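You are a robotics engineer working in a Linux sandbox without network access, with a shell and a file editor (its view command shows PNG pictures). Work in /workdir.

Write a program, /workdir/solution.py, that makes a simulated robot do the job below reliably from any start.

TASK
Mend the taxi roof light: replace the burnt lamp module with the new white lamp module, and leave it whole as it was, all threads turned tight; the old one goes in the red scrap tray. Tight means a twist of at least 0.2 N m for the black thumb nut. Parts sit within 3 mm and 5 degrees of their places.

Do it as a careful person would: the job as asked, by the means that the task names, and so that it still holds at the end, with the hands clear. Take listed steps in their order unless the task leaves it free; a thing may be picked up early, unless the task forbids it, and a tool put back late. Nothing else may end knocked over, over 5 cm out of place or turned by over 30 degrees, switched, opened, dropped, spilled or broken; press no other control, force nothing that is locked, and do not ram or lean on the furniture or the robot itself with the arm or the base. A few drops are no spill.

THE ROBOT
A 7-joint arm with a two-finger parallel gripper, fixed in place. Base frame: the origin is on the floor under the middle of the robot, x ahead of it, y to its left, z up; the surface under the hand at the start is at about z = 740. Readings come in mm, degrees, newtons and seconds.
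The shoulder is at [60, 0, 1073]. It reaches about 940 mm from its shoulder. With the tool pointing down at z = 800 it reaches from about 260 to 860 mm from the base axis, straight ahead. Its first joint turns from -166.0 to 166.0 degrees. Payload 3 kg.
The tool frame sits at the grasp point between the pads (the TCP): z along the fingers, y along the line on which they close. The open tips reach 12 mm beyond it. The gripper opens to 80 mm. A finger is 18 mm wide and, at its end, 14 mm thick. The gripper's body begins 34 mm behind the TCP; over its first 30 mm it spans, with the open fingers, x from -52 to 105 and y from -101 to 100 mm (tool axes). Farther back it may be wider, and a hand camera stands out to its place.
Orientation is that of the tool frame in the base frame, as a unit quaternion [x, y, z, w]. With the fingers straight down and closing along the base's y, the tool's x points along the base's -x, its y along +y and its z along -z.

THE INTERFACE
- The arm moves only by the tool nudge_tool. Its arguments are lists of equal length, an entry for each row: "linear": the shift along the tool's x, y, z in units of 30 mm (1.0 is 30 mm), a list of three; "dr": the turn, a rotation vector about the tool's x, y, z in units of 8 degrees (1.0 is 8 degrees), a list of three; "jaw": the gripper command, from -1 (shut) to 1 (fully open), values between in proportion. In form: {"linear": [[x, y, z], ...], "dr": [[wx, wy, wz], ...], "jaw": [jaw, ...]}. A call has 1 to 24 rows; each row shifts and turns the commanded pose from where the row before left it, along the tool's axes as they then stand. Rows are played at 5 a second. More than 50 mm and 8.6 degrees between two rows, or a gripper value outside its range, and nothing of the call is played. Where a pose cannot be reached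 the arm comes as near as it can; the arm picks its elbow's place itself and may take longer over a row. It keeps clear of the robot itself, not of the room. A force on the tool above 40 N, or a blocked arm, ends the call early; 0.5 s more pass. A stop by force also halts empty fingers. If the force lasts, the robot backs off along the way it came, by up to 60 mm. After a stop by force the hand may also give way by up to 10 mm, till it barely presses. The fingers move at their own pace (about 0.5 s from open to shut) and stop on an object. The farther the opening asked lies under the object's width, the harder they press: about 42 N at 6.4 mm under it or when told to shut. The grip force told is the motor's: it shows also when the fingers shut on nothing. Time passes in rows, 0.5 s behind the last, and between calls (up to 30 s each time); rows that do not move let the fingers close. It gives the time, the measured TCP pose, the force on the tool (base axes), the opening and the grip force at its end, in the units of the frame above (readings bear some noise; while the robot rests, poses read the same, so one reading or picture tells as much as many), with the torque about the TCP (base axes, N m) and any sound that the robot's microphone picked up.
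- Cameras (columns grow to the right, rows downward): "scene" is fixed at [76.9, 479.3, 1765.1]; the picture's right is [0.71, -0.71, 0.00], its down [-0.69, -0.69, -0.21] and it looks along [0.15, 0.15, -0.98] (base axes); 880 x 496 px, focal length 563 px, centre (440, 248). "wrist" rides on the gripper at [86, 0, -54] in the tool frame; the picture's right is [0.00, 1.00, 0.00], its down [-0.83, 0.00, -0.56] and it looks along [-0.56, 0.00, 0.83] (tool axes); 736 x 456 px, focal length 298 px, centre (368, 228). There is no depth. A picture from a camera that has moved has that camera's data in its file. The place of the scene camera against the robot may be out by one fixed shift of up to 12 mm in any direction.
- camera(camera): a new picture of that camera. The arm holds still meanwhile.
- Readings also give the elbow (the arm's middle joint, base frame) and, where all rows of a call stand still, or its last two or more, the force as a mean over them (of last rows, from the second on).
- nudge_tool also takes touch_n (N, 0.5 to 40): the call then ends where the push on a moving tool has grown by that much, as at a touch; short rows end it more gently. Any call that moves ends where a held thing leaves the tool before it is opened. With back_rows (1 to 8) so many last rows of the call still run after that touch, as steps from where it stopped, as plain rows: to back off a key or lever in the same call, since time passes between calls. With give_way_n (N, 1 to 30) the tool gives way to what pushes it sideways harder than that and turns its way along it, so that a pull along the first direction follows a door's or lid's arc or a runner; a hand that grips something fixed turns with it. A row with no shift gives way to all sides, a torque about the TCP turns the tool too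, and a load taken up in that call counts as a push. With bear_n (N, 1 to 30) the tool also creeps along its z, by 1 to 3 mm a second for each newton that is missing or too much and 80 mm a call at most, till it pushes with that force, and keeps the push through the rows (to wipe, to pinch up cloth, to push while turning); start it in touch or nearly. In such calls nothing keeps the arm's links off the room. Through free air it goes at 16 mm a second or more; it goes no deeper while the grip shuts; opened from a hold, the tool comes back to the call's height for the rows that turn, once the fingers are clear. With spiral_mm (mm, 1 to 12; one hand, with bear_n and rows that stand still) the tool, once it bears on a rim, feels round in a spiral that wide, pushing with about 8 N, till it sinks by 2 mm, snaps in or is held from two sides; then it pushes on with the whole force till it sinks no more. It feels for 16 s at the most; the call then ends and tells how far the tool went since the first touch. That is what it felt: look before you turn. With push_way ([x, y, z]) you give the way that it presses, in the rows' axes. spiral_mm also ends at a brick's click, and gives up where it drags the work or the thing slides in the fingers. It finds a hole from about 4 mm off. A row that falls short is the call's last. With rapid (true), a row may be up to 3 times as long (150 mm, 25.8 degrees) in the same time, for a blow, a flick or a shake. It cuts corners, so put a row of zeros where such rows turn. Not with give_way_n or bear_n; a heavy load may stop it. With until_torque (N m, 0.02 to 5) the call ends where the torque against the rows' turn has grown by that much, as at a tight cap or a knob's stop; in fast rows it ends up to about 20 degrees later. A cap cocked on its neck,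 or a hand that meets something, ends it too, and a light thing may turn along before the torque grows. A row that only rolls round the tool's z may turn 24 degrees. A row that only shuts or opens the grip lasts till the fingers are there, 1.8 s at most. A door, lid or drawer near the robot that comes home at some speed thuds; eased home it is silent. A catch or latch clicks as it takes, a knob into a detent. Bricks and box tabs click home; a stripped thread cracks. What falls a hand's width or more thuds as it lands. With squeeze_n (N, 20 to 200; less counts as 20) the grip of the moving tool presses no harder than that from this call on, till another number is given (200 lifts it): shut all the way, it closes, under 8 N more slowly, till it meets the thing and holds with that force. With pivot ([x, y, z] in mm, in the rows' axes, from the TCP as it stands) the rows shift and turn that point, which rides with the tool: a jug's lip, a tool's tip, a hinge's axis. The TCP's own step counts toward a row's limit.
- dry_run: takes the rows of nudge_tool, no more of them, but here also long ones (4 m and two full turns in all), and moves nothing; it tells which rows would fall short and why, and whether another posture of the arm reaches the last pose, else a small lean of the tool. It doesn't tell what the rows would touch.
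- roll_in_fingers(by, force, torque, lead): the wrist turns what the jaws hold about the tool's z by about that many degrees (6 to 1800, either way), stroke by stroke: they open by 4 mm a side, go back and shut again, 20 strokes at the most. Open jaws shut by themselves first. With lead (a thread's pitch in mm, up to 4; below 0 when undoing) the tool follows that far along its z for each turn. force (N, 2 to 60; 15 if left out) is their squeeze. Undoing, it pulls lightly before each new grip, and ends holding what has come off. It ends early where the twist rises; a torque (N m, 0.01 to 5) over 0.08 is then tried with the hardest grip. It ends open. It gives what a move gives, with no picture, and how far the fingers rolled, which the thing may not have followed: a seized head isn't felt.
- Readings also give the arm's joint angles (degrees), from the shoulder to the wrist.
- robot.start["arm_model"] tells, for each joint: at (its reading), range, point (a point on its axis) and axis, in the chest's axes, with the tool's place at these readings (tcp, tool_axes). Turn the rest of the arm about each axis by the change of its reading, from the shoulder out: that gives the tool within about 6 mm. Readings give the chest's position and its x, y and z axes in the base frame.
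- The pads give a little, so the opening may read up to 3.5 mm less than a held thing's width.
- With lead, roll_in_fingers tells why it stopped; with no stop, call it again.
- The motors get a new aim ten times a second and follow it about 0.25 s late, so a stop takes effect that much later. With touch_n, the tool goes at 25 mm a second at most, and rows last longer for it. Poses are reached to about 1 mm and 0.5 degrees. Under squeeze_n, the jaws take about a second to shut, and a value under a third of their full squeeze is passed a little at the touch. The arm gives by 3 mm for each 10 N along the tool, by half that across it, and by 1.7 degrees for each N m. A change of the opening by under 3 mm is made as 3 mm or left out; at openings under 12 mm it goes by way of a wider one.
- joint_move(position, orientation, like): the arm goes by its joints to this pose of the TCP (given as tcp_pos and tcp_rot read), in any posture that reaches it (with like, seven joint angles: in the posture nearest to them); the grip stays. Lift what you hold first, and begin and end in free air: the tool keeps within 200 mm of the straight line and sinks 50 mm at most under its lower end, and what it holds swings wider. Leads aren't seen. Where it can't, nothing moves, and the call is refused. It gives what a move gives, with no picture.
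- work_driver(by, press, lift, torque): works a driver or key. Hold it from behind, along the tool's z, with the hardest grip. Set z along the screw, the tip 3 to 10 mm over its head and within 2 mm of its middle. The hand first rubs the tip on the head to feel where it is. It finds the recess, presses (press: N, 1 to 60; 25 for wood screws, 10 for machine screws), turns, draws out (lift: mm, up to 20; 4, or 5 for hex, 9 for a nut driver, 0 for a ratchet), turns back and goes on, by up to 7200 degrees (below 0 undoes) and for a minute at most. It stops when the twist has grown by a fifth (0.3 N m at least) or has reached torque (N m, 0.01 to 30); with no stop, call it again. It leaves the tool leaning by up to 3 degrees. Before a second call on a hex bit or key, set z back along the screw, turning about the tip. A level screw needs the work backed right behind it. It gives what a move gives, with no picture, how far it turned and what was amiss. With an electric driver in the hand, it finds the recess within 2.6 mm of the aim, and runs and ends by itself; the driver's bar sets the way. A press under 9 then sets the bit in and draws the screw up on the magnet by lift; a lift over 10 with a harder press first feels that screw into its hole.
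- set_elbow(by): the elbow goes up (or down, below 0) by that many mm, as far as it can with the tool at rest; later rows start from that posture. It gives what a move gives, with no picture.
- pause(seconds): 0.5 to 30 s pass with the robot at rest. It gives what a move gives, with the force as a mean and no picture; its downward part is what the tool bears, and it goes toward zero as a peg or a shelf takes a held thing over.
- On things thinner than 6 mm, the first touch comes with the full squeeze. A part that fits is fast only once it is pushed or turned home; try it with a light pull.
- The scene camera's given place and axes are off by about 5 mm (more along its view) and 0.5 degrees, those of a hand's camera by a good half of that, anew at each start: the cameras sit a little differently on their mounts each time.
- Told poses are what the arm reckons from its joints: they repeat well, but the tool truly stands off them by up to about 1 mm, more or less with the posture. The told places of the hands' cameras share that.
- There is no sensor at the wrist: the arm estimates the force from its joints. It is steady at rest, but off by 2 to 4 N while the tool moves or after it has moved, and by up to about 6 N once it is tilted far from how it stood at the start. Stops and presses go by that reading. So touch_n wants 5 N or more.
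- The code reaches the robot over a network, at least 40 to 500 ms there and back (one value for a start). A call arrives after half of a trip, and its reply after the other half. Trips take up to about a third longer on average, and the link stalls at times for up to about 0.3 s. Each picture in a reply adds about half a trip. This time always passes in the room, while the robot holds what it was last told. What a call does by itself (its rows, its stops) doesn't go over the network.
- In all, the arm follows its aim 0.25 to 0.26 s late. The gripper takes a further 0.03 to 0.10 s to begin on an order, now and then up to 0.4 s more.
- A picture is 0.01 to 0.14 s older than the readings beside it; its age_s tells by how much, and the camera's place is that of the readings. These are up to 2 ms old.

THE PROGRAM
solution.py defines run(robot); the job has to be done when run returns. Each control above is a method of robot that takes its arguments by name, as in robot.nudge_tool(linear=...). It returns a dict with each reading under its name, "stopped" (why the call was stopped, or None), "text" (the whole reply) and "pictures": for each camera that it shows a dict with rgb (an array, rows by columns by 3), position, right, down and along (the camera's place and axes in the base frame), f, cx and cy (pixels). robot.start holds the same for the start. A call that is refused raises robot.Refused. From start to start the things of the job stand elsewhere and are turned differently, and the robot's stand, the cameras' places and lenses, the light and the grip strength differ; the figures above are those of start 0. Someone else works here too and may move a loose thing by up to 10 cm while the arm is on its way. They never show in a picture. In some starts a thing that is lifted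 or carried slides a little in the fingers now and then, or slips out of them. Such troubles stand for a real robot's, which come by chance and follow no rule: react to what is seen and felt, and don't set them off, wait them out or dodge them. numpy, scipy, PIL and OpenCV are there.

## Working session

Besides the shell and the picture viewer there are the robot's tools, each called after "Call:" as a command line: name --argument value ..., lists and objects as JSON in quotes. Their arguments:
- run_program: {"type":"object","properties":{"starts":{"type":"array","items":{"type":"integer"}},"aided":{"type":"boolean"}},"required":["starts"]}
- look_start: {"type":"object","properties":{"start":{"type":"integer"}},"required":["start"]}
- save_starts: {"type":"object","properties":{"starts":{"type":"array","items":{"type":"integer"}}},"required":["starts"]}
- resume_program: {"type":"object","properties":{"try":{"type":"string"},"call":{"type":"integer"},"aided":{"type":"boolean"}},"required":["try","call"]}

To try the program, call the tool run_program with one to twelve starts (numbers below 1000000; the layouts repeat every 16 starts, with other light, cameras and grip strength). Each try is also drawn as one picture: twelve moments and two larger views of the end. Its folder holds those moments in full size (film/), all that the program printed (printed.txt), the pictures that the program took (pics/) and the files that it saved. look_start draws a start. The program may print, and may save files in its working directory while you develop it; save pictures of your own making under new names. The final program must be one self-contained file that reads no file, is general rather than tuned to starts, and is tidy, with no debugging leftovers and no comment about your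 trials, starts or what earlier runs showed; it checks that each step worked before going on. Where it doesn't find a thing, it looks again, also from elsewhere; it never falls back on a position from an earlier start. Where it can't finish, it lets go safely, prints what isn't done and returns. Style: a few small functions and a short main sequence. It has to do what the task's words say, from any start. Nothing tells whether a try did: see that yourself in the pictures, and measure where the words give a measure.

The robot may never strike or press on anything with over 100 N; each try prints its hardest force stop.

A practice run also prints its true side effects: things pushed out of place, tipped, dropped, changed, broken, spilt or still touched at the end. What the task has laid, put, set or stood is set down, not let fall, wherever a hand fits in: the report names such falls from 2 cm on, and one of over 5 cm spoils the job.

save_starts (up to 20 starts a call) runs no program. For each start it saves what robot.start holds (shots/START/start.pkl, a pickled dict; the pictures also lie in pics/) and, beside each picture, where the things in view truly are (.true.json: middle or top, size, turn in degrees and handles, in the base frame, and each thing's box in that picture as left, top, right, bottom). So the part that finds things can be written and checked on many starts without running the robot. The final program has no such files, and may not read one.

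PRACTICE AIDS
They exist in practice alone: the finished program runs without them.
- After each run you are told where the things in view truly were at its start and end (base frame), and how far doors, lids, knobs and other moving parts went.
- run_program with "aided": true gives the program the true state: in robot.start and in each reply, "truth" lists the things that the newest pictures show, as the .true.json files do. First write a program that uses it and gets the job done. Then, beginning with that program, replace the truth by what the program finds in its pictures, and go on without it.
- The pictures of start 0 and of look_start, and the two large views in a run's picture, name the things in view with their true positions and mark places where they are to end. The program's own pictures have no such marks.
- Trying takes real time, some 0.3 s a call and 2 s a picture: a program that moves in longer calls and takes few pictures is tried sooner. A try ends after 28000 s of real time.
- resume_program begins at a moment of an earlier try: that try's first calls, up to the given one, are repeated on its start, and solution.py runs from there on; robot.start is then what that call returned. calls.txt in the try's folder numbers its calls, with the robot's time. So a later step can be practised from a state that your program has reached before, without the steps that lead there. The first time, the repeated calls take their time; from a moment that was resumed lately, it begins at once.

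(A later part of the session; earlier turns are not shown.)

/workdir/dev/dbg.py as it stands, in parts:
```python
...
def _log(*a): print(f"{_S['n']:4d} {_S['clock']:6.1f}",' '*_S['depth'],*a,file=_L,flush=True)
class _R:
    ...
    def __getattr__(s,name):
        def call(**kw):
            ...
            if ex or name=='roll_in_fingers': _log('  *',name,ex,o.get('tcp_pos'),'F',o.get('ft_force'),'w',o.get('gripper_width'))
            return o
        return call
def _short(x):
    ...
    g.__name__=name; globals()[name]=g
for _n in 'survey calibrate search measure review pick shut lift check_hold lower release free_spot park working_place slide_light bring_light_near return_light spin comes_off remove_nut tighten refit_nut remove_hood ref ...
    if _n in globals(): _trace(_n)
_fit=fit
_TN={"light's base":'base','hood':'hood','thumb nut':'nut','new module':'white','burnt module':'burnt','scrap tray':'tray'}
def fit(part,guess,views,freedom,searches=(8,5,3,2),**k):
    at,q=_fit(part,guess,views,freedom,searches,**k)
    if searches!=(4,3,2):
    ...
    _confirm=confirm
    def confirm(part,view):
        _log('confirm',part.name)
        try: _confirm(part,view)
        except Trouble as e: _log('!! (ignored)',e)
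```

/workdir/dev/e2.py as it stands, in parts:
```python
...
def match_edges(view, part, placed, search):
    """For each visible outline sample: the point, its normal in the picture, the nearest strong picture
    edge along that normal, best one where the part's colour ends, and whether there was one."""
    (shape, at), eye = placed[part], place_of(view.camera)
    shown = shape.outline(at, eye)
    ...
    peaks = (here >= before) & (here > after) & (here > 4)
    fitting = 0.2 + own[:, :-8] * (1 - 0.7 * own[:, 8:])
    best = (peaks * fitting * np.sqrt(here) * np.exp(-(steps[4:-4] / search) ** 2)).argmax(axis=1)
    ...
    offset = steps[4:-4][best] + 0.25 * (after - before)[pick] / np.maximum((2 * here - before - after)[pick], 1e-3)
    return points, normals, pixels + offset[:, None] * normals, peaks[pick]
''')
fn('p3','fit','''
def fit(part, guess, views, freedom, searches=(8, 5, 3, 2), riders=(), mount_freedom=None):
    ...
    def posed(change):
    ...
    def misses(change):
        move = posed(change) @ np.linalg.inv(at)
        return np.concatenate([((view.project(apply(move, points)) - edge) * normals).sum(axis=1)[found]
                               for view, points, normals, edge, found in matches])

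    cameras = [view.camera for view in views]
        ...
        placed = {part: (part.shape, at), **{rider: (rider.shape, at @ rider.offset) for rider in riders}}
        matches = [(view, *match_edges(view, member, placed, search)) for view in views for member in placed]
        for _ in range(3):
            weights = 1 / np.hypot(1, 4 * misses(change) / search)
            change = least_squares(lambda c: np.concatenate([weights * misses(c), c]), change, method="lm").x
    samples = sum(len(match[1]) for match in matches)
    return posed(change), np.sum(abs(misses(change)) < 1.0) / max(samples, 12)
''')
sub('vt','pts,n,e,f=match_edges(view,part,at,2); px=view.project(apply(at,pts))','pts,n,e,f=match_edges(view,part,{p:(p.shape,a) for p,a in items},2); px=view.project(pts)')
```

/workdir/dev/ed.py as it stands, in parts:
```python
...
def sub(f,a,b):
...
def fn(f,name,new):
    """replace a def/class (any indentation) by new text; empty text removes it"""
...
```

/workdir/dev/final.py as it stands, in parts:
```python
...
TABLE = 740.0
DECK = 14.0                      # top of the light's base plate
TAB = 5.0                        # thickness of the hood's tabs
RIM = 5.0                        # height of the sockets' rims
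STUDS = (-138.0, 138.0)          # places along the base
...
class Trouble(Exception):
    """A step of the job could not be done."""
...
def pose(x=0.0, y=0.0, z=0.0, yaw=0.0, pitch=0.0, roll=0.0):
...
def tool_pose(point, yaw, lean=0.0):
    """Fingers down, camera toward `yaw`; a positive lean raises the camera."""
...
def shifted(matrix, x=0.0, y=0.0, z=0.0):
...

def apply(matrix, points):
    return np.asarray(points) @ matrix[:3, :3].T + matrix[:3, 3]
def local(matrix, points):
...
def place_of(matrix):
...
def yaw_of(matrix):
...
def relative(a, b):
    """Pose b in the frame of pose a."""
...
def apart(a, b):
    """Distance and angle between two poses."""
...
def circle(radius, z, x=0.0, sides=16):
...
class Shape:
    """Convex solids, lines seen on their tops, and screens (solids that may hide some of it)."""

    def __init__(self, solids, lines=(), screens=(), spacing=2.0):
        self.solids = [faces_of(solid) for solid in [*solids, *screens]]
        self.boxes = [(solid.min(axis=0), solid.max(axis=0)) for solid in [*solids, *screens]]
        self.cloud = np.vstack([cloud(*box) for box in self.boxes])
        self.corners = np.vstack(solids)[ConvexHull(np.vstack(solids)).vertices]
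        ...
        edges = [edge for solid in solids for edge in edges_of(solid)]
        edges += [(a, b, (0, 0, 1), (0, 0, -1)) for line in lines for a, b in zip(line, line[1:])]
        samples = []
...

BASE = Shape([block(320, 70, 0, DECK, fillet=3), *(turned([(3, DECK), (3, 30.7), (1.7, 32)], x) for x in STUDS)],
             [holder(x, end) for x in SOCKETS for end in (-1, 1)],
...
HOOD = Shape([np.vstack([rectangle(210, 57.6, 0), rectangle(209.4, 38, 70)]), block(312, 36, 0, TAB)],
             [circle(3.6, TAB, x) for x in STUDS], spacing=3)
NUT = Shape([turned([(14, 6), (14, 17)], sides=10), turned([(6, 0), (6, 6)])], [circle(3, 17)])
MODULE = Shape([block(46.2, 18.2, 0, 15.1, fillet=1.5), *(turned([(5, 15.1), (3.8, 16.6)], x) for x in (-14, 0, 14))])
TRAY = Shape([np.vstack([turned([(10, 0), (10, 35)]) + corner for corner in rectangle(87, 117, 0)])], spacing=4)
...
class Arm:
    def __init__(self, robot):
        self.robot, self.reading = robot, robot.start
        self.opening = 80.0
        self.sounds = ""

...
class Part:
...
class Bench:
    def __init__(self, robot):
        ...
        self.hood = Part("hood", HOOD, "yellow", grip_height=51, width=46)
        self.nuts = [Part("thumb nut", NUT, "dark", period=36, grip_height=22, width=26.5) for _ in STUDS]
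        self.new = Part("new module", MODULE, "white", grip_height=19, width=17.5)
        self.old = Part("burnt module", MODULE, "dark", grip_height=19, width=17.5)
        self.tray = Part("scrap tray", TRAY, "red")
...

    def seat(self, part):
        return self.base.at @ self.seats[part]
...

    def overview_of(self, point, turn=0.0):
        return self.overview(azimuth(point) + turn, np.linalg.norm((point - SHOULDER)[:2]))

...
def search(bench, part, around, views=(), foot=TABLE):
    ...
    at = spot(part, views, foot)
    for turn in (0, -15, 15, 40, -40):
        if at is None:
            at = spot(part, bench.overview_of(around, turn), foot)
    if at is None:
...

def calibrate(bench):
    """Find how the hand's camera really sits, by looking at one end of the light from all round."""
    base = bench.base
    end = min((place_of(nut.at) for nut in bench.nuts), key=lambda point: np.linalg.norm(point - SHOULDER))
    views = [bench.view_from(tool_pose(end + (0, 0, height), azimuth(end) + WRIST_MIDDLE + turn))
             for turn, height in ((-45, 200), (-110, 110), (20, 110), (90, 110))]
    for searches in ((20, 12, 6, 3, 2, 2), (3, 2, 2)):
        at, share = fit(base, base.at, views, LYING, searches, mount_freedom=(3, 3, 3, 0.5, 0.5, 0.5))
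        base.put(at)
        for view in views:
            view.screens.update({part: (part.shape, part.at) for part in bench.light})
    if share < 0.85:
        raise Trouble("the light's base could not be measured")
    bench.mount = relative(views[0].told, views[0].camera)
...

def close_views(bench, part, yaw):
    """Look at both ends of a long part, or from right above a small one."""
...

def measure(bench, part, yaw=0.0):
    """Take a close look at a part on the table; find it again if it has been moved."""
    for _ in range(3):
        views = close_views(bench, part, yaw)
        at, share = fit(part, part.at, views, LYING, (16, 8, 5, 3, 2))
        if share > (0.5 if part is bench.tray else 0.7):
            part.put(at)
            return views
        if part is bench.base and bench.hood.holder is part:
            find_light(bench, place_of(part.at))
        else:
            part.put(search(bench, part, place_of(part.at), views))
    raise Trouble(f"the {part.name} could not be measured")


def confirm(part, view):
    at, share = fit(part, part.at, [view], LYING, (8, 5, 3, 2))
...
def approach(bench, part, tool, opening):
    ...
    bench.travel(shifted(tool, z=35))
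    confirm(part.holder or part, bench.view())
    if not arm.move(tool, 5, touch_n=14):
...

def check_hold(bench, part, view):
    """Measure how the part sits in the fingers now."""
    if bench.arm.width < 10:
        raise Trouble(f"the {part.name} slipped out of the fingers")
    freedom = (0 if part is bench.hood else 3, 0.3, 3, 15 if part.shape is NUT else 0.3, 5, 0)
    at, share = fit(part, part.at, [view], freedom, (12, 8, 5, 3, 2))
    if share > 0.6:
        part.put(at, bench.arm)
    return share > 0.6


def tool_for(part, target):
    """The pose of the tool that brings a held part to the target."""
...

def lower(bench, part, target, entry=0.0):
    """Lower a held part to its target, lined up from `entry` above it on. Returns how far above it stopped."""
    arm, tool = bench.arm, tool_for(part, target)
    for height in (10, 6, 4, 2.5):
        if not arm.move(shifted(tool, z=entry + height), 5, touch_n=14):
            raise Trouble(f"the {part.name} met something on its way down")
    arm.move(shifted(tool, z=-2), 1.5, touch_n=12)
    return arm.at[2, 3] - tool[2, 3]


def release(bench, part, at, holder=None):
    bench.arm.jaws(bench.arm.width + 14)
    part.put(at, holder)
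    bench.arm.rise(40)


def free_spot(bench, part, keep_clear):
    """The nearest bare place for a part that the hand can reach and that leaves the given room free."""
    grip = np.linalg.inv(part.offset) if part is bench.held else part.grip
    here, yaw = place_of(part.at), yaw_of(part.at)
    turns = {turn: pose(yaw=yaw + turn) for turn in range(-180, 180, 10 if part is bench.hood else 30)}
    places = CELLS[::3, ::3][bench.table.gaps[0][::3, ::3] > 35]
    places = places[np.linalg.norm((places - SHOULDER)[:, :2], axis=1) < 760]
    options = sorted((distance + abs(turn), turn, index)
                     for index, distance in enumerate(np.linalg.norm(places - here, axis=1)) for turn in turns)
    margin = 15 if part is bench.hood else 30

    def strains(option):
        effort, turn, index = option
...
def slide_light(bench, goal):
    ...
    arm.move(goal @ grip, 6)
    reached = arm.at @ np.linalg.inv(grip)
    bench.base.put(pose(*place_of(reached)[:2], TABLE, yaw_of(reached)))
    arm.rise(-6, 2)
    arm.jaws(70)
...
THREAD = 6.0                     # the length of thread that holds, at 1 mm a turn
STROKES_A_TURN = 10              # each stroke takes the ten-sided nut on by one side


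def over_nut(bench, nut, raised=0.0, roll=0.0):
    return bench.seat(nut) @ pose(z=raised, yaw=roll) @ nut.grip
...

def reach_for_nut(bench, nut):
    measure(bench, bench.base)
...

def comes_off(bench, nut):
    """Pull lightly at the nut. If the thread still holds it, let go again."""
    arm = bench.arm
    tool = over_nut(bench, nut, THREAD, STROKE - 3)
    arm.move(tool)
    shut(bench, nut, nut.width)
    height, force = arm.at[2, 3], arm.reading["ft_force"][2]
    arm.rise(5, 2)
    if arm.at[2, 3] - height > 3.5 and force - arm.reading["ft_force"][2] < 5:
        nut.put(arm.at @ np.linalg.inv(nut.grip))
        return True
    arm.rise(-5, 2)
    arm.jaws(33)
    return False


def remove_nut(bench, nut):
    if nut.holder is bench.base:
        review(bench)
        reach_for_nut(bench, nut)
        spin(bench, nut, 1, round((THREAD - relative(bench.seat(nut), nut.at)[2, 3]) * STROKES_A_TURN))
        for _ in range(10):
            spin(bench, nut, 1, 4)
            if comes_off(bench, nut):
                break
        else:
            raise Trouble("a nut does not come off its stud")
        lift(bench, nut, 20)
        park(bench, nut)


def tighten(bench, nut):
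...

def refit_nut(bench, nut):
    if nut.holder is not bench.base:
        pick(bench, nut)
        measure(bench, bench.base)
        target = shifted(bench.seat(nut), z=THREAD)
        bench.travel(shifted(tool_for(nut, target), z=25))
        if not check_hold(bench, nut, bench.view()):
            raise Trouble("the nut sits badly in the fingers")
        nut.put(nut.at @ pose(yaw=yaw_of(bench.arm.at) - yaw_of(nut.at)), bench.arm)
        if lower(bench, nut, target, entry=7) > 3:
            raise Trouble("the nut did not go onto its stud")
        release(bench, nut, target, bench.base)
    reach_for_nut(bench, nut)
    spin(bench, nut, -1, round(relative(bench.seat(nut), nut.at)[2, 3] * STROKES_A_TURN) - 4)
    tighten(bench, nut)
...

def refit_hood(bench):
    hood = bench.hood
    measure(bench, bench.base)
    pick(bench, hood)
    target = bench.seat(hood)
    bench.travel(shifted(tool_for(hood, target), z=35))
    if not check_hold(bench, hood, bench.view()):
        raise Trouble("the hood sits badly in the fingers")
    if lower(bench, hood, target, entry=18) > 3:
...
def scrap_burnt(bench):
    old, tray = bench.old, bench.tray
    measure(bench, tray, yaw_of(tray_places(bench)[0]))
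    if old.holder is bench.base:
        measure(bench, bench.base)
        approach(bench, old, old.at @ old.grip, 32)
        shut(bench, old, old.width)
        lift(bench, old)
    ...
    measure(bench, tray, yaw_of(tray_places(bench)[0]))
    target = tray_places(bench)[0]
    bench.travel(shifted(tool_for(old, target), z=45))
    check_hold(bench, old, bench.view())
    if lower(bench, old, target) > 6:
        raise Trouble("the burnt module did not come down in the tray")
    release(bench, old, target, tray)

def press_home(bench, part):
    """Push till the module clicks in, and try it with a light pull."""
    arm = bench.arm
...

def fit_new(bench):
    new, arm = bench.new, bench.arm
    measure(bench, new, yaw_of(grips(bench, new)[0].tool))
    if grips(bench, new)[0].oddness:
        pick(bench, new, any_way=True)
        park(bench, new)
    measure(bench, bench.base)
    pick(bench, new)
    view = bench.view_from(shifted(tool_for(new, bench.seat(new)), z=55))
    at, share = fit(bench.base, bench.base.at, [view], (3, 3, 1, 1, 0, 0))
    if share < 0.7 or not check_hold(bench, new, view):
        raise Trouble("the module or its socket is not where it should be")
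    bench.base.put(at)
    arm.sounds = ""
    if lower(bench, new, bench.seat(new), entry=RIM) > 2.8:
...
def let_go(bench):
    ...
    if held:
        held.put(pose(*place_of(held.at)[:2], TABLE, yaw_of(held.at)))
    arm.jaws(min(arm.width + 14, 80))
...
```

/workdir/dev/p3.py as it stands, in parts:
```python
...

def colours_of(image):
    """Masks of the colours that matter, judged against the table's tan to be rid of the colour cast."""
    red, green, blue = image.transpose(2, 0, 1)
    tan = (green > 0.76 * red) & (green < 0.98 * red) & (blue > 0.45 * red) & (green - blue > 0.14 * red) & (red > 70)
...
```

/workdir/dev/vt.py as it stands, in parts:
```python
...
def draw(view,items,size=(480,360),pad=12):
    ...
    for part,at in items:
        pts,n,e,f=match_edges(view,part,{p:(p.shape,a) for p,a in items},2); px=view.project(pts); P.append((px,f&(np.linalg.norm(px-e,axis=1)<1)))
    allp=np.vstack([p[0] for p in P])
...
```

View /workdir/dev/m.png

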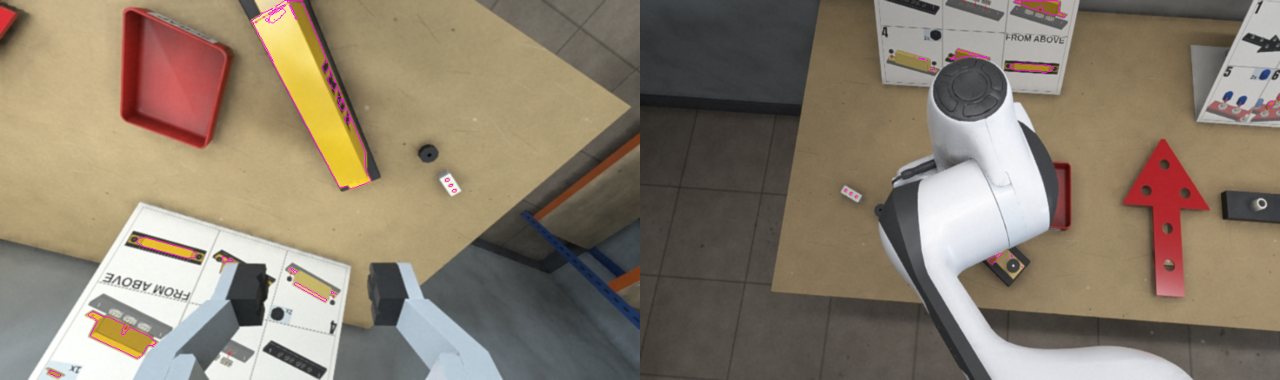

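```bash
cd /workdir/dev; cat > e3.py <<'EOF'
from ed import *
sub('p3','''    """For each visible outline sample: the point, its normal in the picture, the nearest strong picture
    edge along that normal, best one where the part's colour ends, and whether there was one."""
''','''    """Pair each visible outline sample with a strong picture edge near it, best one where the part's colour ends."""
''')
sub('p3','''    return points, normals, pixels + offset[:, None] * normals, peaks[pick]
''','''    return Match(view, points, normals, pixels + offset[:, None] * normals, peaks[pick], abs(shape.tangents[shown, 0]) > 0.9)
''')
sub('p3','''

def colours_of''','''
Match = namedtuple("Match", "view points normals edges found lengthwise")


def colours_of''')
sub('p3','''        return np.concatenate([((view.project(apply(move, points)) - edge) * normals).sum(axis=1)[found]
                               for view, points, normals, edge, found in matches])
''','''        return np.concatenate([((m.view.project(apply(move, m.points)) - m.edges) * m.normals).sum(axis=1) for m in matches])
''')
sub('p3','''        matches = [(view, *match_edges(view, member, placed, search)) for view in views for member in placed]
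''','''        matches = [match_edges(view, member, placed, search) for view in views for member in placed]
        found = np.concatenate([m.found for m in matches])
''')
sub('p3','weights = 1 / np.hypot','weights = found / np.hypot')
sub('p3','''    samples = sum(len(match[1]) for match in matches)
    return posed(change), np.sum(abs(misses(change)) < 1.0) / max(samples, 12)
''','''    confirmed, lengthwise = found & (abs(misses(change)) < 1.2), np.concatenate([m.lengthwise for m in matches])
    return posed(change), np.mean([confirmed[kind].sum() / max(kind.sum(), 4) for kind in (lengthwise, ~lengthwise)])


def best_fit(part, views, freedom, others, riders=()):
    """Fit from where the part is thought to be and, unless that is convincing, from other starts around there."""
    fits = []
    for start in (pose(), *others):
        fits.append(fit(part, part.at @ start, views, freedom, (16, 10, 6, 3, 2), riders))
        if fits[-1][1] > 0.85:
            break
    return max(fits, key=lambda result: result[1])
''')
sub('vt','pts,n,e,f=match','_,pts,n,e,f,_=match')
# arm
fn('p4','move','''
    def move(self, goal, step=40.0, trust=1.0, **options):
        """Go straight to a pose. With less trust in the reading, less of the last move's scatter is passed on."""
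        poses = route(trust * self.at + (1 - trust) * self.aim, goal, step)
        self.aim = goal
        return self.play([(relative(a, b), self.opening) for a, b in zip(poses, poses[1:])], **options)
''')
sub('p4','''        self.opening = 80.0
''','''        self.aim, self.opening = self.at, 80.0
''')
# looking
sub('p5','''    def overview_of(self, point, turn=0.0):
        return self.overview(azimuth(point) + turn, np.linalg.norm((point - SHOULDER)[:2]))''','''    def overview_of(self, point, turn=0.0, back=0.0):
        return self.overview(azimuth(point) + turn, np.linalg.norm((point - SHOULDER)[:2]) - back)''')
sub('p5','''    for turn in (0, -15, 15, 40, -40):
        if at is None:
            at = spot(part, bench.overview_of(around, turn), foot)''','''    for turn, back in ((0, 130), (0, 0), (-15, 0), (15, 0), (30, 200), (-30, 200)):
        if at is None:
            at = spot(part, bench.overview_of(around, turn, back), foot)''')
sub('p5','''    def seat(self, part):''','''    def riders(self, part):
        return [rider for rider in self.light if rider.holder is part]

    def seat(self, part):''')
fn('p5','calibrate','''
def calibrate(bench):
    """Find how the hand's camera really sits, by looking at the light from all round."""
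    base = bench.base
    end = min((place_of(nut.at) for nut in bench.nuts), key=lambda point: np.linalg.norm(point - SHOULDER))
    views = [bench.view_from(tool_pose(end + (0, 0, height), azimuth(end) + WRIST_MIDDLE + turn))
             for turn, height in ((-45, 200), (-110, 110), (20, 110), (90, 110))] + close_views(bench, base)
    at, share = fit(base, base.at, views, LYING, (24, 16, 10, 6, 4, 3, 2, 2), bench.riders(base), (3, 3, 4, 0.4, 0.4, 0.4))
    if share < 0.8:
        raise Trouble("the light could not be measured")
    base.put(at)
    bench.mount = relative(views[0].told, views[0].camera)
''')
sub('p5','def close_views(bench, part, yaw):','def close_views(bench, part, yaw=0.0):')
fn('p5','measure','''
def measure(bench, part, yaw=0.0):
    """Take a close look at a part on the table; find it again if it has been moved."""
    around = [pose(*point) for point in circle(12, 0, sides=6)[1:]]
    for _ in range(3):
        views = close_views(bench, part, yaw)
        at, share = best_fit(part, views, LYING, around, bench.riders(part))
        if share > (0.5 if part is bench.tray else 0.7):
            part.put(at)
            return views
        if bench.hood.holder is part:
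            find_light(bench, place_of(part.at))
        else:
            part.put(search(bench, part, place_of(part.at), views))
    raise Trouble(f"the {part.name} could not be measured")
''')
fn('p5','confirm','''
def confirm(bench, part, view):
    at, share = fit(part, part.at, [view], LYING, riders=bench.riders(part))
    if share < 0.35 or max(apart(at, part.at)) > 4:
        raise Trouble(f"the {part.name} is no longer where it was")
''')
sub('p6','confirm(part.holder or part, bench.view())','confirm(bench, part.holder or part, bench.view())')
sub('dbg','''    def confirm(part,view):
        _log('confirm',part.name)
        try: _confirm(part,view)''','''    def confirm(bench,part,view):
        _log('confirm',part.name)
        try: _confirm(bench,part,view)''')
sub('dbg','''searches=(8,5,3,2),**k):
    at,q=_fit(part,guess,views,freedom,searches,**k)''','''searches=(8,5,3,2),*a,**k):
    at,q=_fit(part,guess,views,freedom,searches,*a,**k)''')
sub('p6','''    freedom = (0 if part is bench.hood else 3, 0.3, 3, 15 if part.shape is NUT else 0.3, 5, 0)
    at, share = fit(part, part.at, [view], freedom, (12, 8, 5, 3, 2))
''','''    freedom = (0 if part is bench.hood else 3, 1, 3, 15 if part.shape is NUT else 0.3, 5, 0)
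    slides = [pose(x, 0, z, 0, pitch) for pitch in (0, -10, 10) for x, z in ((0, -3), (0, -6), (-4, 0), (4, 0))]
    at, share = best_fit(part, [view], freedom, slides)
''')
EOF
python3 e3.py; cat >> vt.py <<'EOF'
import os
def mount_of(R):
    f=R.dir+'/M.npy'
    if not os.path.exists(f):
        ks=R.F[1][3]+R.F[2][3]; b=R.b; views=[R.view(k,np.eye(4)) for k in ks]; at=views[0].screens[b.base][1]; b.base.put(at)
        for p in b.light[1:]: p.put(b.seat(p),b.base)
        fit(b.base,at,views,LYING,(24,16,10,6,4,3,2,2),b.light[1:],(3,3,4,.4,.4,.4)); np.save(f,relative(views[0].told,views[0].camera))
    return np.load(f)
EOF
cat > a7.py <<'EOF'
rng=np.random.default_rng(0); res={}
for s in map(int,sys.argv[1:]):
    R=Run(14,s); b=R.b; M=mount_of(R)
    for n,name,a,ks in R.F[2:]:
        vs=[R.view(k,M) for k in ks]; p=min(b.nuts,key=lambda p:apart(p.at,a)[0]) if 'nut' in name else R.part(name)
        for r in b.light[1:]:
            if apart(r.at,b.seat(r))[0]<8: r.put(r.at,b.base)
        rid=b.riders(p); tl=vs[0].tool; h=local(tl,p.at[:3,3])[2]
        held=p.at[2,3]>750 and p is not b.base
        kind=name[:5]+(' held' if held else ' hover' if len(ks)==1 and tl[2,3]-p.at[2,3]<(105 if p in(b.base,b.hood) else 70) else ' meas')+('+r' if rid else '')
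        if held:
            fr=(0 if p is b.hood else 3,1,3,15 if p.shape is NUT else .3,5,0); ot=[pose(x,0,z,0,pi) for pi in (0,-10,10) for x,z in ((0,-3),(0,-6),(-4,0),(4,0))]
            d=pose(rng.normal()*2*(p is not b.hood),0,rng.uniform(0,7),0,rng.normal()*4)
        else: fr=LYING; ot=[pose(*q) for q in circle(12,0,sides=6)[1:]]; d=pose(*rng.normal(size=2)*9,0,rng.normal()*2)
        if 'hover' in kind:
            a0,q0=fit(p,p.at,vs,fr,riders=rid); res.setdefault(kind,[]).append((q0,*apart(a0,p.at),s,n)); continue
        a0,q0=best_fit(p,vs,fr,ot,rid); p.put(a0@d); a1,q1=best_fit(p,vs,fr,ot,rid)
        res.setdefault(kind,[]).append((q0,q1,apart(a0,a1)[0],s,n))
pickle.dump(res,open(f'res{sys.argv[1]}.pkl','wb'))
EOF
cp a7.py a7b.py; sh go.sh a7.py 0 1 3 > o1.txt 2>&1 & sh go.sh a7b.py 4 8 10 > o2.txt 2>&1; wait; cat o1.txt o2.txt; cat > sh7.py <<'EOF'
import pickle,numpy as np
np.set_printoptions(precision=2,suppress=True,linewidth=200)
A,B=[pickle.load(open(f'res{k}.pkl','rb')) for k in (0,4)]
for k in sorted(A):
    r=np.array(A[k]+B.get(k,[]))
    if 'hover' in k: print(k,len(r),'q',np.sort(r[:,0])[:8],np.median(r[:,0]).round(2),'d',np.sort(r[:,1])[-4:],'ang',np.sort(r[:,2])[-3:])
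    else: print(k,len(r),'q',np.sort(r[:,0])[:4],np.median(r[:,0]).round(2),'wrong',[tuple(x.round(2).tolist()) for x in r[r[:,2]>1]][:6])
EOF
python3 sh7.py
```

```text
burnt held 6 q [0.84 0.85 0.86 0.86] 0.86 wrong []
hood held 14 q [0.44 0.49 0.49 0.49] 0.5 wrong [(0.5, 0.5, 4.51, 1.0, 193.0), (0.49, 0.49, 4.27, 8.0, 199.0)]
hood hover 7 q [1. 1. 1. 1. 1. 1. 1.] 1.0 d [0.73 0.89 0.91 1.4 ] ang [0.1  0.1  0.16]
hood meas 7 q [0.88 0.9  0.95 0.96] 0.96 wrong [(0.9, 0.62, 14.5, 1.0, 322.0)]
light hover 18 q [0.94 0.94 0.94 0.95 0.97 0.97 0.97 0.97] 0.97 d [0.43 0.45 0.46 0.67] ang [0.08 0.13 0.15]
light hover+r 46 q [0.56 0.6  0.75 0.84 0.88 0.88 0.89 0.9 ] 0.96 d [1.85 2.04 3.47 3.87] ang [0.4  0.41 0.57]
light meas 31 q [0.89 0.91 0.91 0.92] 0.94 wrong []
light meas+r 77 q [0.86 0.87 0.89 0.9 ] 0.96 wrong [(0.97, 0.54, 2.41, 4.0, 587.0)]
new m held 22 q [0.79 0.89 0.9  0.93] 0.97 wrong [(1.0, 0.7, 2.03, 8.0, 269.0), (0.79, 0.99, 5.12, 10.0, 304.0)]
new m hover 17 q [0.13 0.95 0.95 0.96 0.97 0.97 0.97 0.97] 0.99 d [0.76 0.78 0.86 6.28] ang [0.39 0.47 8.17]
new m meas 32 q [0.09 0.9  0.94 0.96] 0.99 wrong [(0.09, 0.22, 13.48, 0.0, 262.0), (1.0, 0.6, 8.59, 0.0, 271.0), (0.99, 0.57, 4.18, 1.0, 250.0), (0.98, 0.32, 6.29, 3.0, 336.0), (1.0, 0.65, 13.96, 4.0, 355.0), (0.99, 0.29, 18.75, 8.0, 247.0)]
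scrap meas 15 q [0.63 0.67 0.7  0.74] 0.79 wrong [(0.83, 0.56, 3.39, 0.0, 211.0), (0.88, 0.87, 3.85, 0.0, 231.0), (0.74, 0.81, 2.17, 3.0, 268.0), (0.82, 0.81, 2.22, 3.0, 288.0), (0.83, 0.78, 2.3, 4.0, 217.0), (0.8, 0.8, 2.23, 4.0, 219.0)]
thumb held 30 q [0.71 0.73 0.78 0.82] 0.93 wrong [(0.78, 0.88, 1.19, 0.0, 165.0), (0.86, 0.93, 2.95, 0.0, 416.0), (0.93, 0.8, 1.08, 1.0, 90.0), (0.86, 1.0, 3.34, 1.0, 368.0), (0.86, 0.94, 2.9, 4.0, 483.0), (0.97, 0.99, 1.06, 8.0, 103.0)]
thumb hover 15 q [1. 1. 1. 1. 1. 1. 1. 1.] 1.0 d [0.49 0.64 0.91 1.08] ang [0.83 1.31 2.12]
thumb meas 15 q [1. 1. 1. 1.] 1.0 wrong [(1.0, 0.4, 6.28, 0.0, 481.0), (1.0, 0.07, 28.05, 1.0, 548.0)]
```

```bash
cd /workdir/dev; cat > a8.py <<'EOF'
ims=[]
for s,n in ((0,416),(1,368),(4,483),(10,304),(8,269),(1,193)):
    R=Run(14,s); b=R.b; M=mount_of(R); _,name,a,ks=[f for f in R.F if f[0]==n][-1]
    v=R.view(n,M); p=min(b.nuts,key=lambda p:apart(p.at,a)[0]) if 'nut' in name else R.part(name)
    fr=(0 if p is b.hood else 3,1,3,15 if p.shape is NUT else .3,5,0)
    rs=[fit(p,p.at@pose(z=z),[v],fr,se) for z in (0,-3,4) for se in ((16,10,6,3,2),(6,4,3,2))]
    print(s,name,*[f'{q:.2f} {six(relative(p.at,x))[[0,1,2,3,4]].round(1)}' for x,q in rs])
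    ims+=[draw(v,[(p,rs[0][0])],(400,300),pad=20 if p is not b.hood else 200)]
sheet(ims,3)
EOF
sh go.sh a8.py
```

```text
0 thumb nut 0.80 [ 1.1 -0.2 -0.2 -0.9  0.5] 0.82 [ 1.1 -0.2 -0.2 -0.9  0.5] 0.82 [ 0.4 -0.2 -0.6 -1.   0.8] 0.82 [ 0.4 -0.2 -0.6 -0.9  0.8] 0.04 [-2.8  0.1  7.4 -5.6 -4. ] 0.05 [ 0.4 -0.1  3.4 -0.   0.3]
1 thumb nut 0.84 [ 1.  -0.5 -0.2  0.1  0.3] 0.84 [ 1.  -0.5 -0.2  0.1  0.3] 0.84 [ 0.3 -0.5 -0.6  0.1  0.6] 0.84 [ 0.3 -0.5 -0.6  0.2  0.6] 0.32 [ -1.5   0.7   3.5  -9.9 -25.5] 0.07 [ 0.9 -0.4  6.   6.9  8.3]
4 thumb nut 0.82 [  1.2  -0.4  -0.3 -12.9  -0.2] 0.82 [  1.1  -0.4  -0.3 -12.2  -0.2] 0.68 [  0.3  -0.4  -0.8 -13.1   0.1] 0.69 [  0.2  -0.5  -0.8 -12.2   0.1] 0.07 [-2.7 -0.4  8.2  2.9 -5.3] 0.19 [ 0.1 -0.4  6.   5.8  4.9]
10 new module 0.77 [0.2 0.4 1.6 0.  2.8] 0.99 [ 0.5  0.4  0.7  0.  -0.2] 0.76 [-0.5  0.4  0.9  0.1  4. ] 0.39 [ 0.5  0.4 -1.4  0.   2. ] 0.73 [0.3 0.4 1.7 0.  2.8] 0.58 [ 0.3  0.4  2.7  0.1 -0.7]
8 new module 0.58 [-0.5  0.8 -2.2  0.1  5.3] 0.31 [-0.   0.7 -0.4 -0.  -1.2] 0.66 [ 0.1  0.8 -2.6  0.   5.9] 0.49 [-0.   0.7 -2.9  0.1 -1. ] 0.69 [-12.    0.8  -3.8   0.   -1. ] 0.35 [-1.3  0.5  2.7  0.1 -1.9]
1 hood 0.32 [ 0.  -1.1 -5.9  0.1 -0.1] 0.10 [ 0.   1.  -1.3 -0.  -2.8] 0.50 [-0.  -1.1 -5.9  0.1 -0.1] 0.28 [ 0.  -0.1 -3.9 -0.1  0.1] 0.14 [ 0.  -0.8  4.1  0.3 -0.2] 0.12 [ 0.  -0.6  4.4 -0.   0.5]
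```

View /workdir/dev/m.png

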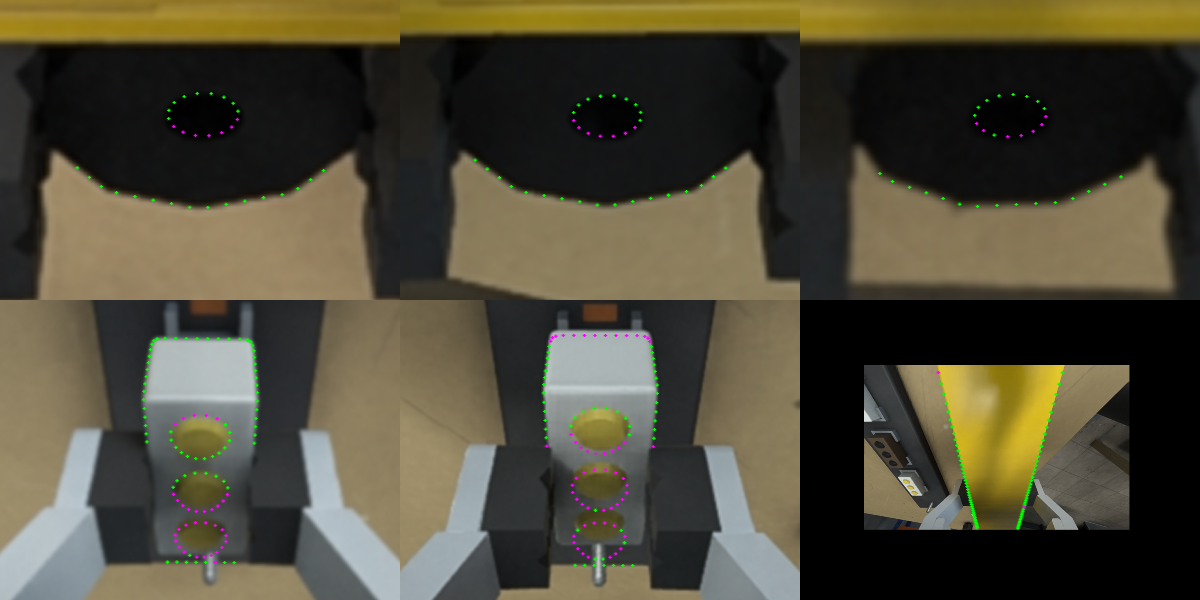

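```bash
cd /workdir/dev; cat > e4.py <<'EOF'
from ed import *
sub('p1','''    """Convex solids, lines seen on their tops, and screens (solids that may hide some of it)."""

    def __init__(self, solids, lines=(), screens=(), spacing=2.0):
        self.solids = [faces_of(solid) for solid in [*solids, *screens]]
        self.boxes = [(solid.min(axis=0), solid.max(axis=0)) for solid in [*solids, *screens]]
''','''    """Convex solids, pegs of another colour and lines seen on them, and screens that may hide some of it."""

    def __init__(self, solids, pegs=(), lines=(), screens=(), spacing=2.0):
        self.solids = [faces_of(solid) for solid in [*solids, *pegs, *screens]]
        self.boxes = [(solid.min(axis=0), solid.max(axis=0)) for solid in [*solids, *pegs, *screens]]
''')
sub('p1','''        edges += [(a, b, (0, 0, 1)''','''        edges += [(a, b, -left, -right) for peg in pegs for a, b, left, right in edges_of(peg)]
        edges += [(a, b, (0, 0, 1)''')
sub('p1','Shape([block(320, 70, 0, DECK, fillet=3), *(turned([(3, DECK), (3, 30.7), (1.7, 32)], x) for x in STUDS)],','Shape([block(320, 70, 0, DECK, fillet=3)], [turned([(3, DECK), (3, 30.7), (1.7, 32)], x) for x in STUDS],')
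sub('p1','             [circle(3.6, TAB','             lines=[circle(3.6, TAB')
sub('p1',', [circle(3, 17)])',', lines=[circle(3, 17)])')
sub('p1','fillet=1.5), *(turned([(5, 15.1), (3.8, 16.6)], x) for x in (-14, 0, 14))])','fillet=1.5)], [turned([(5, 15.1), (3.8, 16.6)], x) for x in (-14, 0, 14)])')
sub('p3','fitting = 0.2 + own[:, :-8] * (1 - 0.7 * own[:, 8:])','fitting = 0.2 + outward.any(axis=1, keepdims=True) * own[:, :-8] * (1 - 0.7 * own[:, 8:])')
sub('p3','''    return posed(change), np.mean([confirmed[kind].sum() / max(kind.sum(), 4) for kind in (lengthwise, ~lengthwise)])
''','''    return posed(change), np.mean([confirmed[kind].mean() for kind in (lengthwise, ~lengthwise) if kind.sum() > 10] or 0)
''')
sub('p3','if fits[-1][1] > 0.85:','if fits[-1][1] > 0.88:')
sub('p5','period=36, grip_height=22','period=36, grip_height=17')
sub('p5','"white", grip_height=19','"white", grip_height=16')
sub('p5','"dark", grip_height=19','"dark", grip_height=16')
fn('p6','check_hold','''
def check_hold(bench, part, view):
    """Measure how the part sits in the fingers now. False if that cannot be seen."""
    if bench.arm.width < 10:
        raise Trouble(f"the {part.name} slipped out of the fingers")
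    freedom = (0 if part is bench.hood else 3, 1, 3, 15 if part.shape is NUT else 0.3, 5, 0)
    slides = [pose(x, 0, z, 0, pitch) for pitch in (0, -10, 10) for x, z in ((0, -3), (0, -7), (0, 4), (-4, 0), (4, 0))]
    at, share = best_fit(part, [view], freedom, slides)
    if share > 0.65:
        part.put(at, bench.arm)
    return share > 0.65
''')
fn('p6','lower','''
def lower(bench, part, target, entry=0.0):
    """Lower a held part to its target, lined up from `entry` above it on. Returns how far above it stopped."""
    arm, tool = bench.arm, tool_for(part, target)
    for height, trust in ((9, 1), (6, 1), (4, 0.5), (2.5, 0.35)):
        if not arm.move(shifted(tool, z=entry + height), 5, trust, touch_n=16):
            raise Trouble(f"the {part.name} met something on its way down")
    arm.move(shifted(tool, z=-2), 1.2, 0.25, touch_n=12)
    return arm.at[2, 3] - tool[2, 3]


def insert(bench, part, entry, play, raised=0.0):
    """Bring a held part over its seat and into it. Where it meets the rim, try again a little aside."""
    bench.travel(shifted(tool_for(part, bench.seat(part)), z=raised + 42))
    view = bench.view()
    seen = confirm(bench, bench.base, view)
    if part is bench.new:
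        bench.base.put(seen)
    if not check_hold(bench, part, view):
        raise Trouble(f"the {part.name} sits badly in the fingers")
    if part.shape is NUT:
        part.put(part.at @ pose(yaw=yaw_of(bench.arm.at) - yaw_of(part.at)), bench.arm)
    for aside in ((0, 0, 0), *circle(play, 0, sides=4)[1:], *circle(2 * play, 0, sides=8)[1:]):
        target = bench.seat(part) @ pose(*aside) @ pose(z=raised)
        if lower(bench, part, target, entry) < 3:
            return
    raise Trouble(f"the {part.name} did not go into its place")
''')
fn('p5','confirm','''
def confirm(bench, part, view):
    """Make sure that the part is still about where it was. Returns its pose as this view has it."""
    at, share = fit(part, part.at, [view], LYING, riders=bench.riders(part))
    if share < 0.4 or max(apart(at, part.at)) > 5:
        raise Trouble(f"the {part.name} is no longer where it was")
    return at
''')
sub('dbg','''        try: _confirm(bench,part,view)
        except Trouble as e: _log('!! (ignored)',e)''','''        return _confirm(bench,part,view)''')
sub('dbg',"'survey calibrate","'insert firm_stroke survey calibrate")
fn('p6','over_nut','''
def over_nut(bench, nut, roll=0.0):
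    """The tool's pose for turning a nut, at one height that suits the whole thread and clears the hood."""
    return bench.seat(nut) @ pose(z=5, yaw=roll) @ nut.grip


def turns_undone(bench, nut):
    return relative(bench.seat(nut), nut.at)[2, 3]
''')
fn('p6','spin','''
def spin(bench, nut, turns):
    """Turn a free-running nut stroke by stroke: up by that many turns, or down if they are negative."""
    arm, rest, way = bench.arm, np.eye(4), np.sign(turns)
    forth, back = pose(yaw=-way * STROKE), pose(yaw=way * STROKE)
    stroke = [(rest, 23), (forth, 23), (forth, 23), (rest, 33), (back, 33), (back, 33)]
    for _ in range(round(abs(turns) * STROKES_A_TURN / 4)):
        if not (arm.move(over_nut(bench, nut, -way * STROKE)) and arm.play(stroke * 4)):
            raise Trouble("the hand was stopped while turning a nut")
        raised = np.clip(turns_undone(bench, nut) + way * 4 / STROKES_A_TURN, 0, THREAD)
        nut.put(shifted(bench.seat(nut), z=raised), bench.base)
''')
fn('p6','reach_for_nut','''
def measure_stud(bench, nut):
    """Measure the base, going most by the view from above this nut's stud."""
    view = measure(bench, bench.base)[bench.nuts.index(nut)]
    bench.base.put(fit(bench.base, bench.base.at, [view], (0.5, 0.5, 0, 0, 0, 0), (3, 2))[0])


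def reach_for_nut(bench, nut):
    measure_stud(bench, nut)
    approach(bench, nut, over_nut(bench, nut), 36)
''')
fn('p6','comes_off','''
def comes_off(bench, nut):
    """Pull lightly at the nut. If the thread still holds it, let go again."""
    arm = bench.arm
    arm.move(over_nut(bench, nut, STROKE - 3))
    shut(bench, nut, nut.width)
    hold = relative(arm.at, bench.seat(nut) @ pose(z=THREAD, yaw=STROKE - 3))
    height, force = arm.at[2, 3], arm.reading["ft_force"][2]
    arm.rise(5, 2)
    if arm.at[2, 3] - height > 3.5 and force - arm.reading["ft_force"][2] < 5:
        nut.put(arm.at @ hold)
        return True
    arm.rise(-5, 2)
    arm.jaws(33)
    return False
''')
fn('p6','remove_nut','''
def remove_nut(bench, nut):
    if nut.holder is bench.base:
        review(bench)
        reach_for_nut(bench, nut)
        spin(bench, nut, THREAD - turns_undone(bench, nut))
        for _ in range(10):
            spin(bench, nut, 0.4)
            if comes_off(bench, nut):
                break
        else:
            raise Trouble("a nut does not come off its stud")
        lift(bench, nut, 15)
        park(bench, nut)
''')
fn('p6','tighten','''
def firm_stroke(bench, nut):
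    """One slow stroke with the hardest grip. True if the twist got firm and the jaws rode over the nut's corners."""
    arm, widths, twists = bench.arm, [], []
    arm.move(over_nut(bench, nut, STROKE))
    shut(bench, nut, nut.width)
    for _ in range(10):
        widths.append(arm.width)
        arm.play([(pose(yaw=STROKE / 5), 0)])
        twists.append(arm.reading["wrist_torque"][2])
    widths.append(arm.width)
    arm.jaws(34)
    return max(twists) > FIRM_TWIST and max(widths - np.minimum.accumulate(widths)) > 0.8


def tighten(bench, nut):
    firm = 0
    for _ in range(24):
        firm += firm_stroke(bench, nut)
        if firm == 3:
            return True
    return False
''')
sub('p6','''STROKES_A_TURN = 10 ''','''FIRM_TWIST = 0.25                # N m
STROKES_A_TURN = 10 ''')
fn('p6','refit_nut','''
def refit_nut(bench, nut):
    if nut.holder is not bench.base:
        measure_stud(bench, nut)
        pick(bench, nut)
        insert(bench, nut, entry=7, play=1.3, raised=THREAD)
        release(bench, nut, shifted(bench.seat(nut), z=THREAD), bench.base)
    reach_for_nut(bench, nut)
    spin(bench, nut, -turns_undone(bench, nut))
    if not tighten(bench, nut):
        remove_nut(bench, nut)
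        raise Trouble("a nut did not get tight")
    bench.arm.rise(40)
''')
fn('p6','refit_hood','''
def refit_hood(bench):
    hood = bench.hood
    measure(bench, bench.base)
    pick(bench, hood)
    insert(bench, hood, entry=18, play=1.5)
    release(bench, hood, bench.seat(hood), bench.base)
''')
sub('p6','''    measure(bench, tray, yaw_of(tray_places(bench)[0]))
    target = tray_places(bench)[0]
    bench.travel(shifted(tool_for(old, target), z=45))
    check_hold(bench, old, bench.view())
''','''    target = tray_places(bench)[0]
    bench.travel(shifted(tool_for(old, target), z=45))
    view = bench.view()
    confirm(bench, tray, view)
    check_hold(bench, old, view)
''')
sub('p6','"""Push till the module clicks in, and try it with a light pull."""','"""Push till the module clicks in."""')
fn('p6','fit_new','''
def fit_new(bench):
    new = bench.new
    measure(bench, new, yaw_of(grips(bench, new)[0].tool))
    if grips(bench, new)[0].oddness:
        pick(bench, new, any_way=True)
        park(bench, new)
    measure(bench, bench.base)
    pick(bench, new)
    bench.arm.sounds = ""
    insert(bench, new, entry=RIM, play=0.8)
    press_home(bench, new)
    release(bench, new, bench.seat(new), bench.base)
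''')
sub('dbg','''            return o
''','''            if name=='nudge_tool' and len(kw['jaw'])==1 and kw['jaw'][0]==-1 and abs(kw['dr'][0][2]-STROKE/40)<1e-6: _S.setdefault('tw',[]).append((o['wrist_torque'][2],o['gripper_width']))
            elif _S.get('tw'): _log('  twist',*(' '.join(map(str,c))+' |' for c in zip(*_S.pop('tw'))))
            return o
''')
EOF
python3 e4.py; sed -i 's/((0,-3),(0,-6),(-4,0),(4,0))/((0,-3),(0,-7),(0,4),(-4,0),(4,0))/' a7.py; cp a7.py a7b.py; sh go.sh a7.py 0 1 3 > o1.txt 2>&1 & sh go.sh a7b.py 4 8 10 > o2.txt 2>&1; wait; cat o1.txt o2.txt; python3 sh7.py | grep -v "meas 1\|meas 3[2]"; python3 - <<'EOF'
import glob,re
for f in sorted(glob.glob('/workdir/runs/01[34]*/log.txt')):
    L=open(f).read().split('\n')
    for a,l in zip(L,L[1:]):
        if 'check_hold' in a and ' fit ' in l:
            d=list(map(float,re.search(r'd \[(.*?)\]',l)[1].split()))
            if max(map(abs,d[:3]))>2 or abs(d[4])>3: print(f[14:26],re.sub(' +',' ',l))
EOF
```

```text
burnt held 6 q [0.84 0.84 0.85 0.85] 0.85 wrong []
hood held 14 q [0.88 0.98 0.98 0.98] 1.0 wrong []
hood hover 7 q [1. 1. 1. 1. 1. 1. 1.] 1.0 d [0.73 0.89 0.91 1.4 ] ang [0.1  0.1  0.16]
hood meas 7 q [0.88 0.9  0.95 0.96] 0.96 wrong [(0.9, 0.62, 20.31, 1.0, 322.0)]
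light hover 18 q [0.94 0.94 0.95 0.95 0.97 0.97 0.97 0.97] 0.97 d [0.43 0.45 0.46 0.67] ang [0.08 0.13 0.15]
light hover+r 46 q [0.56 0.6  0.75 0.84 0.88 0.88 0.89 0.9 ] 0.96 d [1.85 2.04 3.47 3.87] ang [0.4  0.41 0.57]
light meas 31 q [0.89 0.91 0.91 0.92] 0.94 wrong []
light meas+r 77 q [0.85 0.87 0.89 0.89] 0.97 wrong [(0.97, 0.53, 2.37, 4.0, 587.0)]
new m held 22 q [0.88 0.92 0.93 0.93] 0.98 wrong []
new m hover 17 q [0.15 0.94 0.95 0.95 0.97 0.97 0.97 0.97] 0.99 d [0.76 0.77 0.86 6.19] ang [0.39 0.47 7.24]
thumb held 30 q [0.88 0.88 0.89 0.89] 0.94 wrong [(0.89, 0.89, 1.61, 0.0, 416.0), (0.89, 0.85, 2.36, 4.0, 483.0), (0.94, 0.96, 1.21, 8.0, 103.0), (0.96, 0.96, 1.11, 10.0, 407.0)]
thumb hover 15 q [1. 1. 1. 1. 1. 1. 1. 1.] 1.0 d [0.49 0.64 0.91 1.08] ang [0.83 1.31 2.12]
014_start1/l  230 533.0 fit burnt module 0.87 d [ 0.32 -0.48 -3.27 -0.09 0.11 -0. ] v [230] truth-est [ 0.5 0.2 -0. ] 0.5 tilt 0
014_start11/  150 389.6 fit thumb nut 0.69 d [ 0.3 -0.03 1.04 2.77 5.13 0. ] v [150] truth-est [-0.3 -0.8 -0.8] -3.2 tilt 0
014_start13/  169 431.6 fit thumb nut 0.93 d [ 2.3 -0.43 -0.72 2.94 1.82 0. ] v [169] truth-est [-3.9 -0.5 0.8] 17.7 tilt 0
014_start13/  416 747.9 fit new module 0.76 d [ 0.6 -0.37 0.14 -0.08 3.77 -0. ] v [416] truth-est [-4.2 0.2 -0.6] 0.1 tilt 0
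014_start3/l  320 629.0 fit new module 0.87 d [ 3.15 -1.22 -0.42 -0.12 0.23 -0. ] v [320] truth-est [ 0.4 -0.2 -1. ] -0.1 tilt 0
014_start3/l  391 722.0 fit hood 1.00 d [-0. -0.46 -0.4 -0.03 3.35 -0. ] v [391] truth-est [0.3 1.3 0.1] 0.4 tilt 3
014_start8/l  273 544.8 fit new module 0.30 d [-1.55 0.43 -0.75 0.19 6.1 -0. ] v [273] truth-est [ 0.1 -0.6 -4.7] -0.3 tilt 0
```

```bash
cd /workdir/dev; cat > e5.py <<'EOF'
from ed import *
fn('p6','insert','''
def line_up(bench, part, raised):
    """Hold a part over its seat and measure both in one picture."""
    bench.travel(shifted(tool_for(part, bench.seat(part)), z=raised + 40))
    view = bench.view()
    seen = confirm(bench, bench.base, view)
    if part is bench.new:
        bench.base.put(seen)
    if not check_hold(bench, part, view):
        raise Trouble(f"the {part.name} sits badly in the fingers")
    if part.shape is NUT:
        part.put(part.at @ pose(yaw=yaw_of(bench.arm.at) - yaw_of(part.at)), bench.arm)


def insert(bench, part, entry, play, raised=0.0):
    """Lower a held part into its seat. Where it meets the rim, look again and try a little aside."""
    for asides in ([(0, 0, 0)], [(0, 0, 0), *circle(play, 0, sides=4)[1:]], circle(2 * play, 0, sides=8)[1:]):
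        line_up(bench, part, raised)
        if any(lower(bench, part, bench.seat(part) @ pose(x, y, raised), entry) < 3 for x, y, _ in asides):
            return
    raise Trouble(f"the {part.name} did not go into its place")
''')
sub('p5','''    at, share = fit(part, part.at, [view], LYING, riders''','''    at, share = fit(part, part.at, [view], (3, 3, 1, 3, 0, 0), riders''')
sub('p6','''    release(bench, new, bench.seat(new), bench.base)
''','''    release(bench, new, bench.seat(new), bench.base)
''')
sub('p5','''    around = [pose(*point) for point in circle(12, 0, sides=6)[1:]]
''','''    around = [pose(*point) for point in circle(12, 0, sides=6)[1:]]
    part.put(on_table(part.at))
''')
sub('p1','''def apply(matrix''','''def on_table(matrix):
    return pose(*place_of(matrix)[:2], TABLE, yaw_of(matrix))


def apply(matrix''')
sub('p6','held.put(pose(*place_of(held.at)[:2], TABLE, yaw_of(held.at)))','held.put(on_table(held.at))')
sub('p6','''    reached = arm.at @ np.linalg.inv(grip)
    bench.base.put(pose(*place_of(reached)[:2], TABLE, yaw_of(reached)))
''','''    bench.base.put(on_table(arm.at @ np.linalg.inv(grip)))
''')
EOF
python3 e5.py; sh mk.sh; python3 -m pyflakes final.py
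```

```text
1164 final.py
python3.13: No module named pyflakes
```

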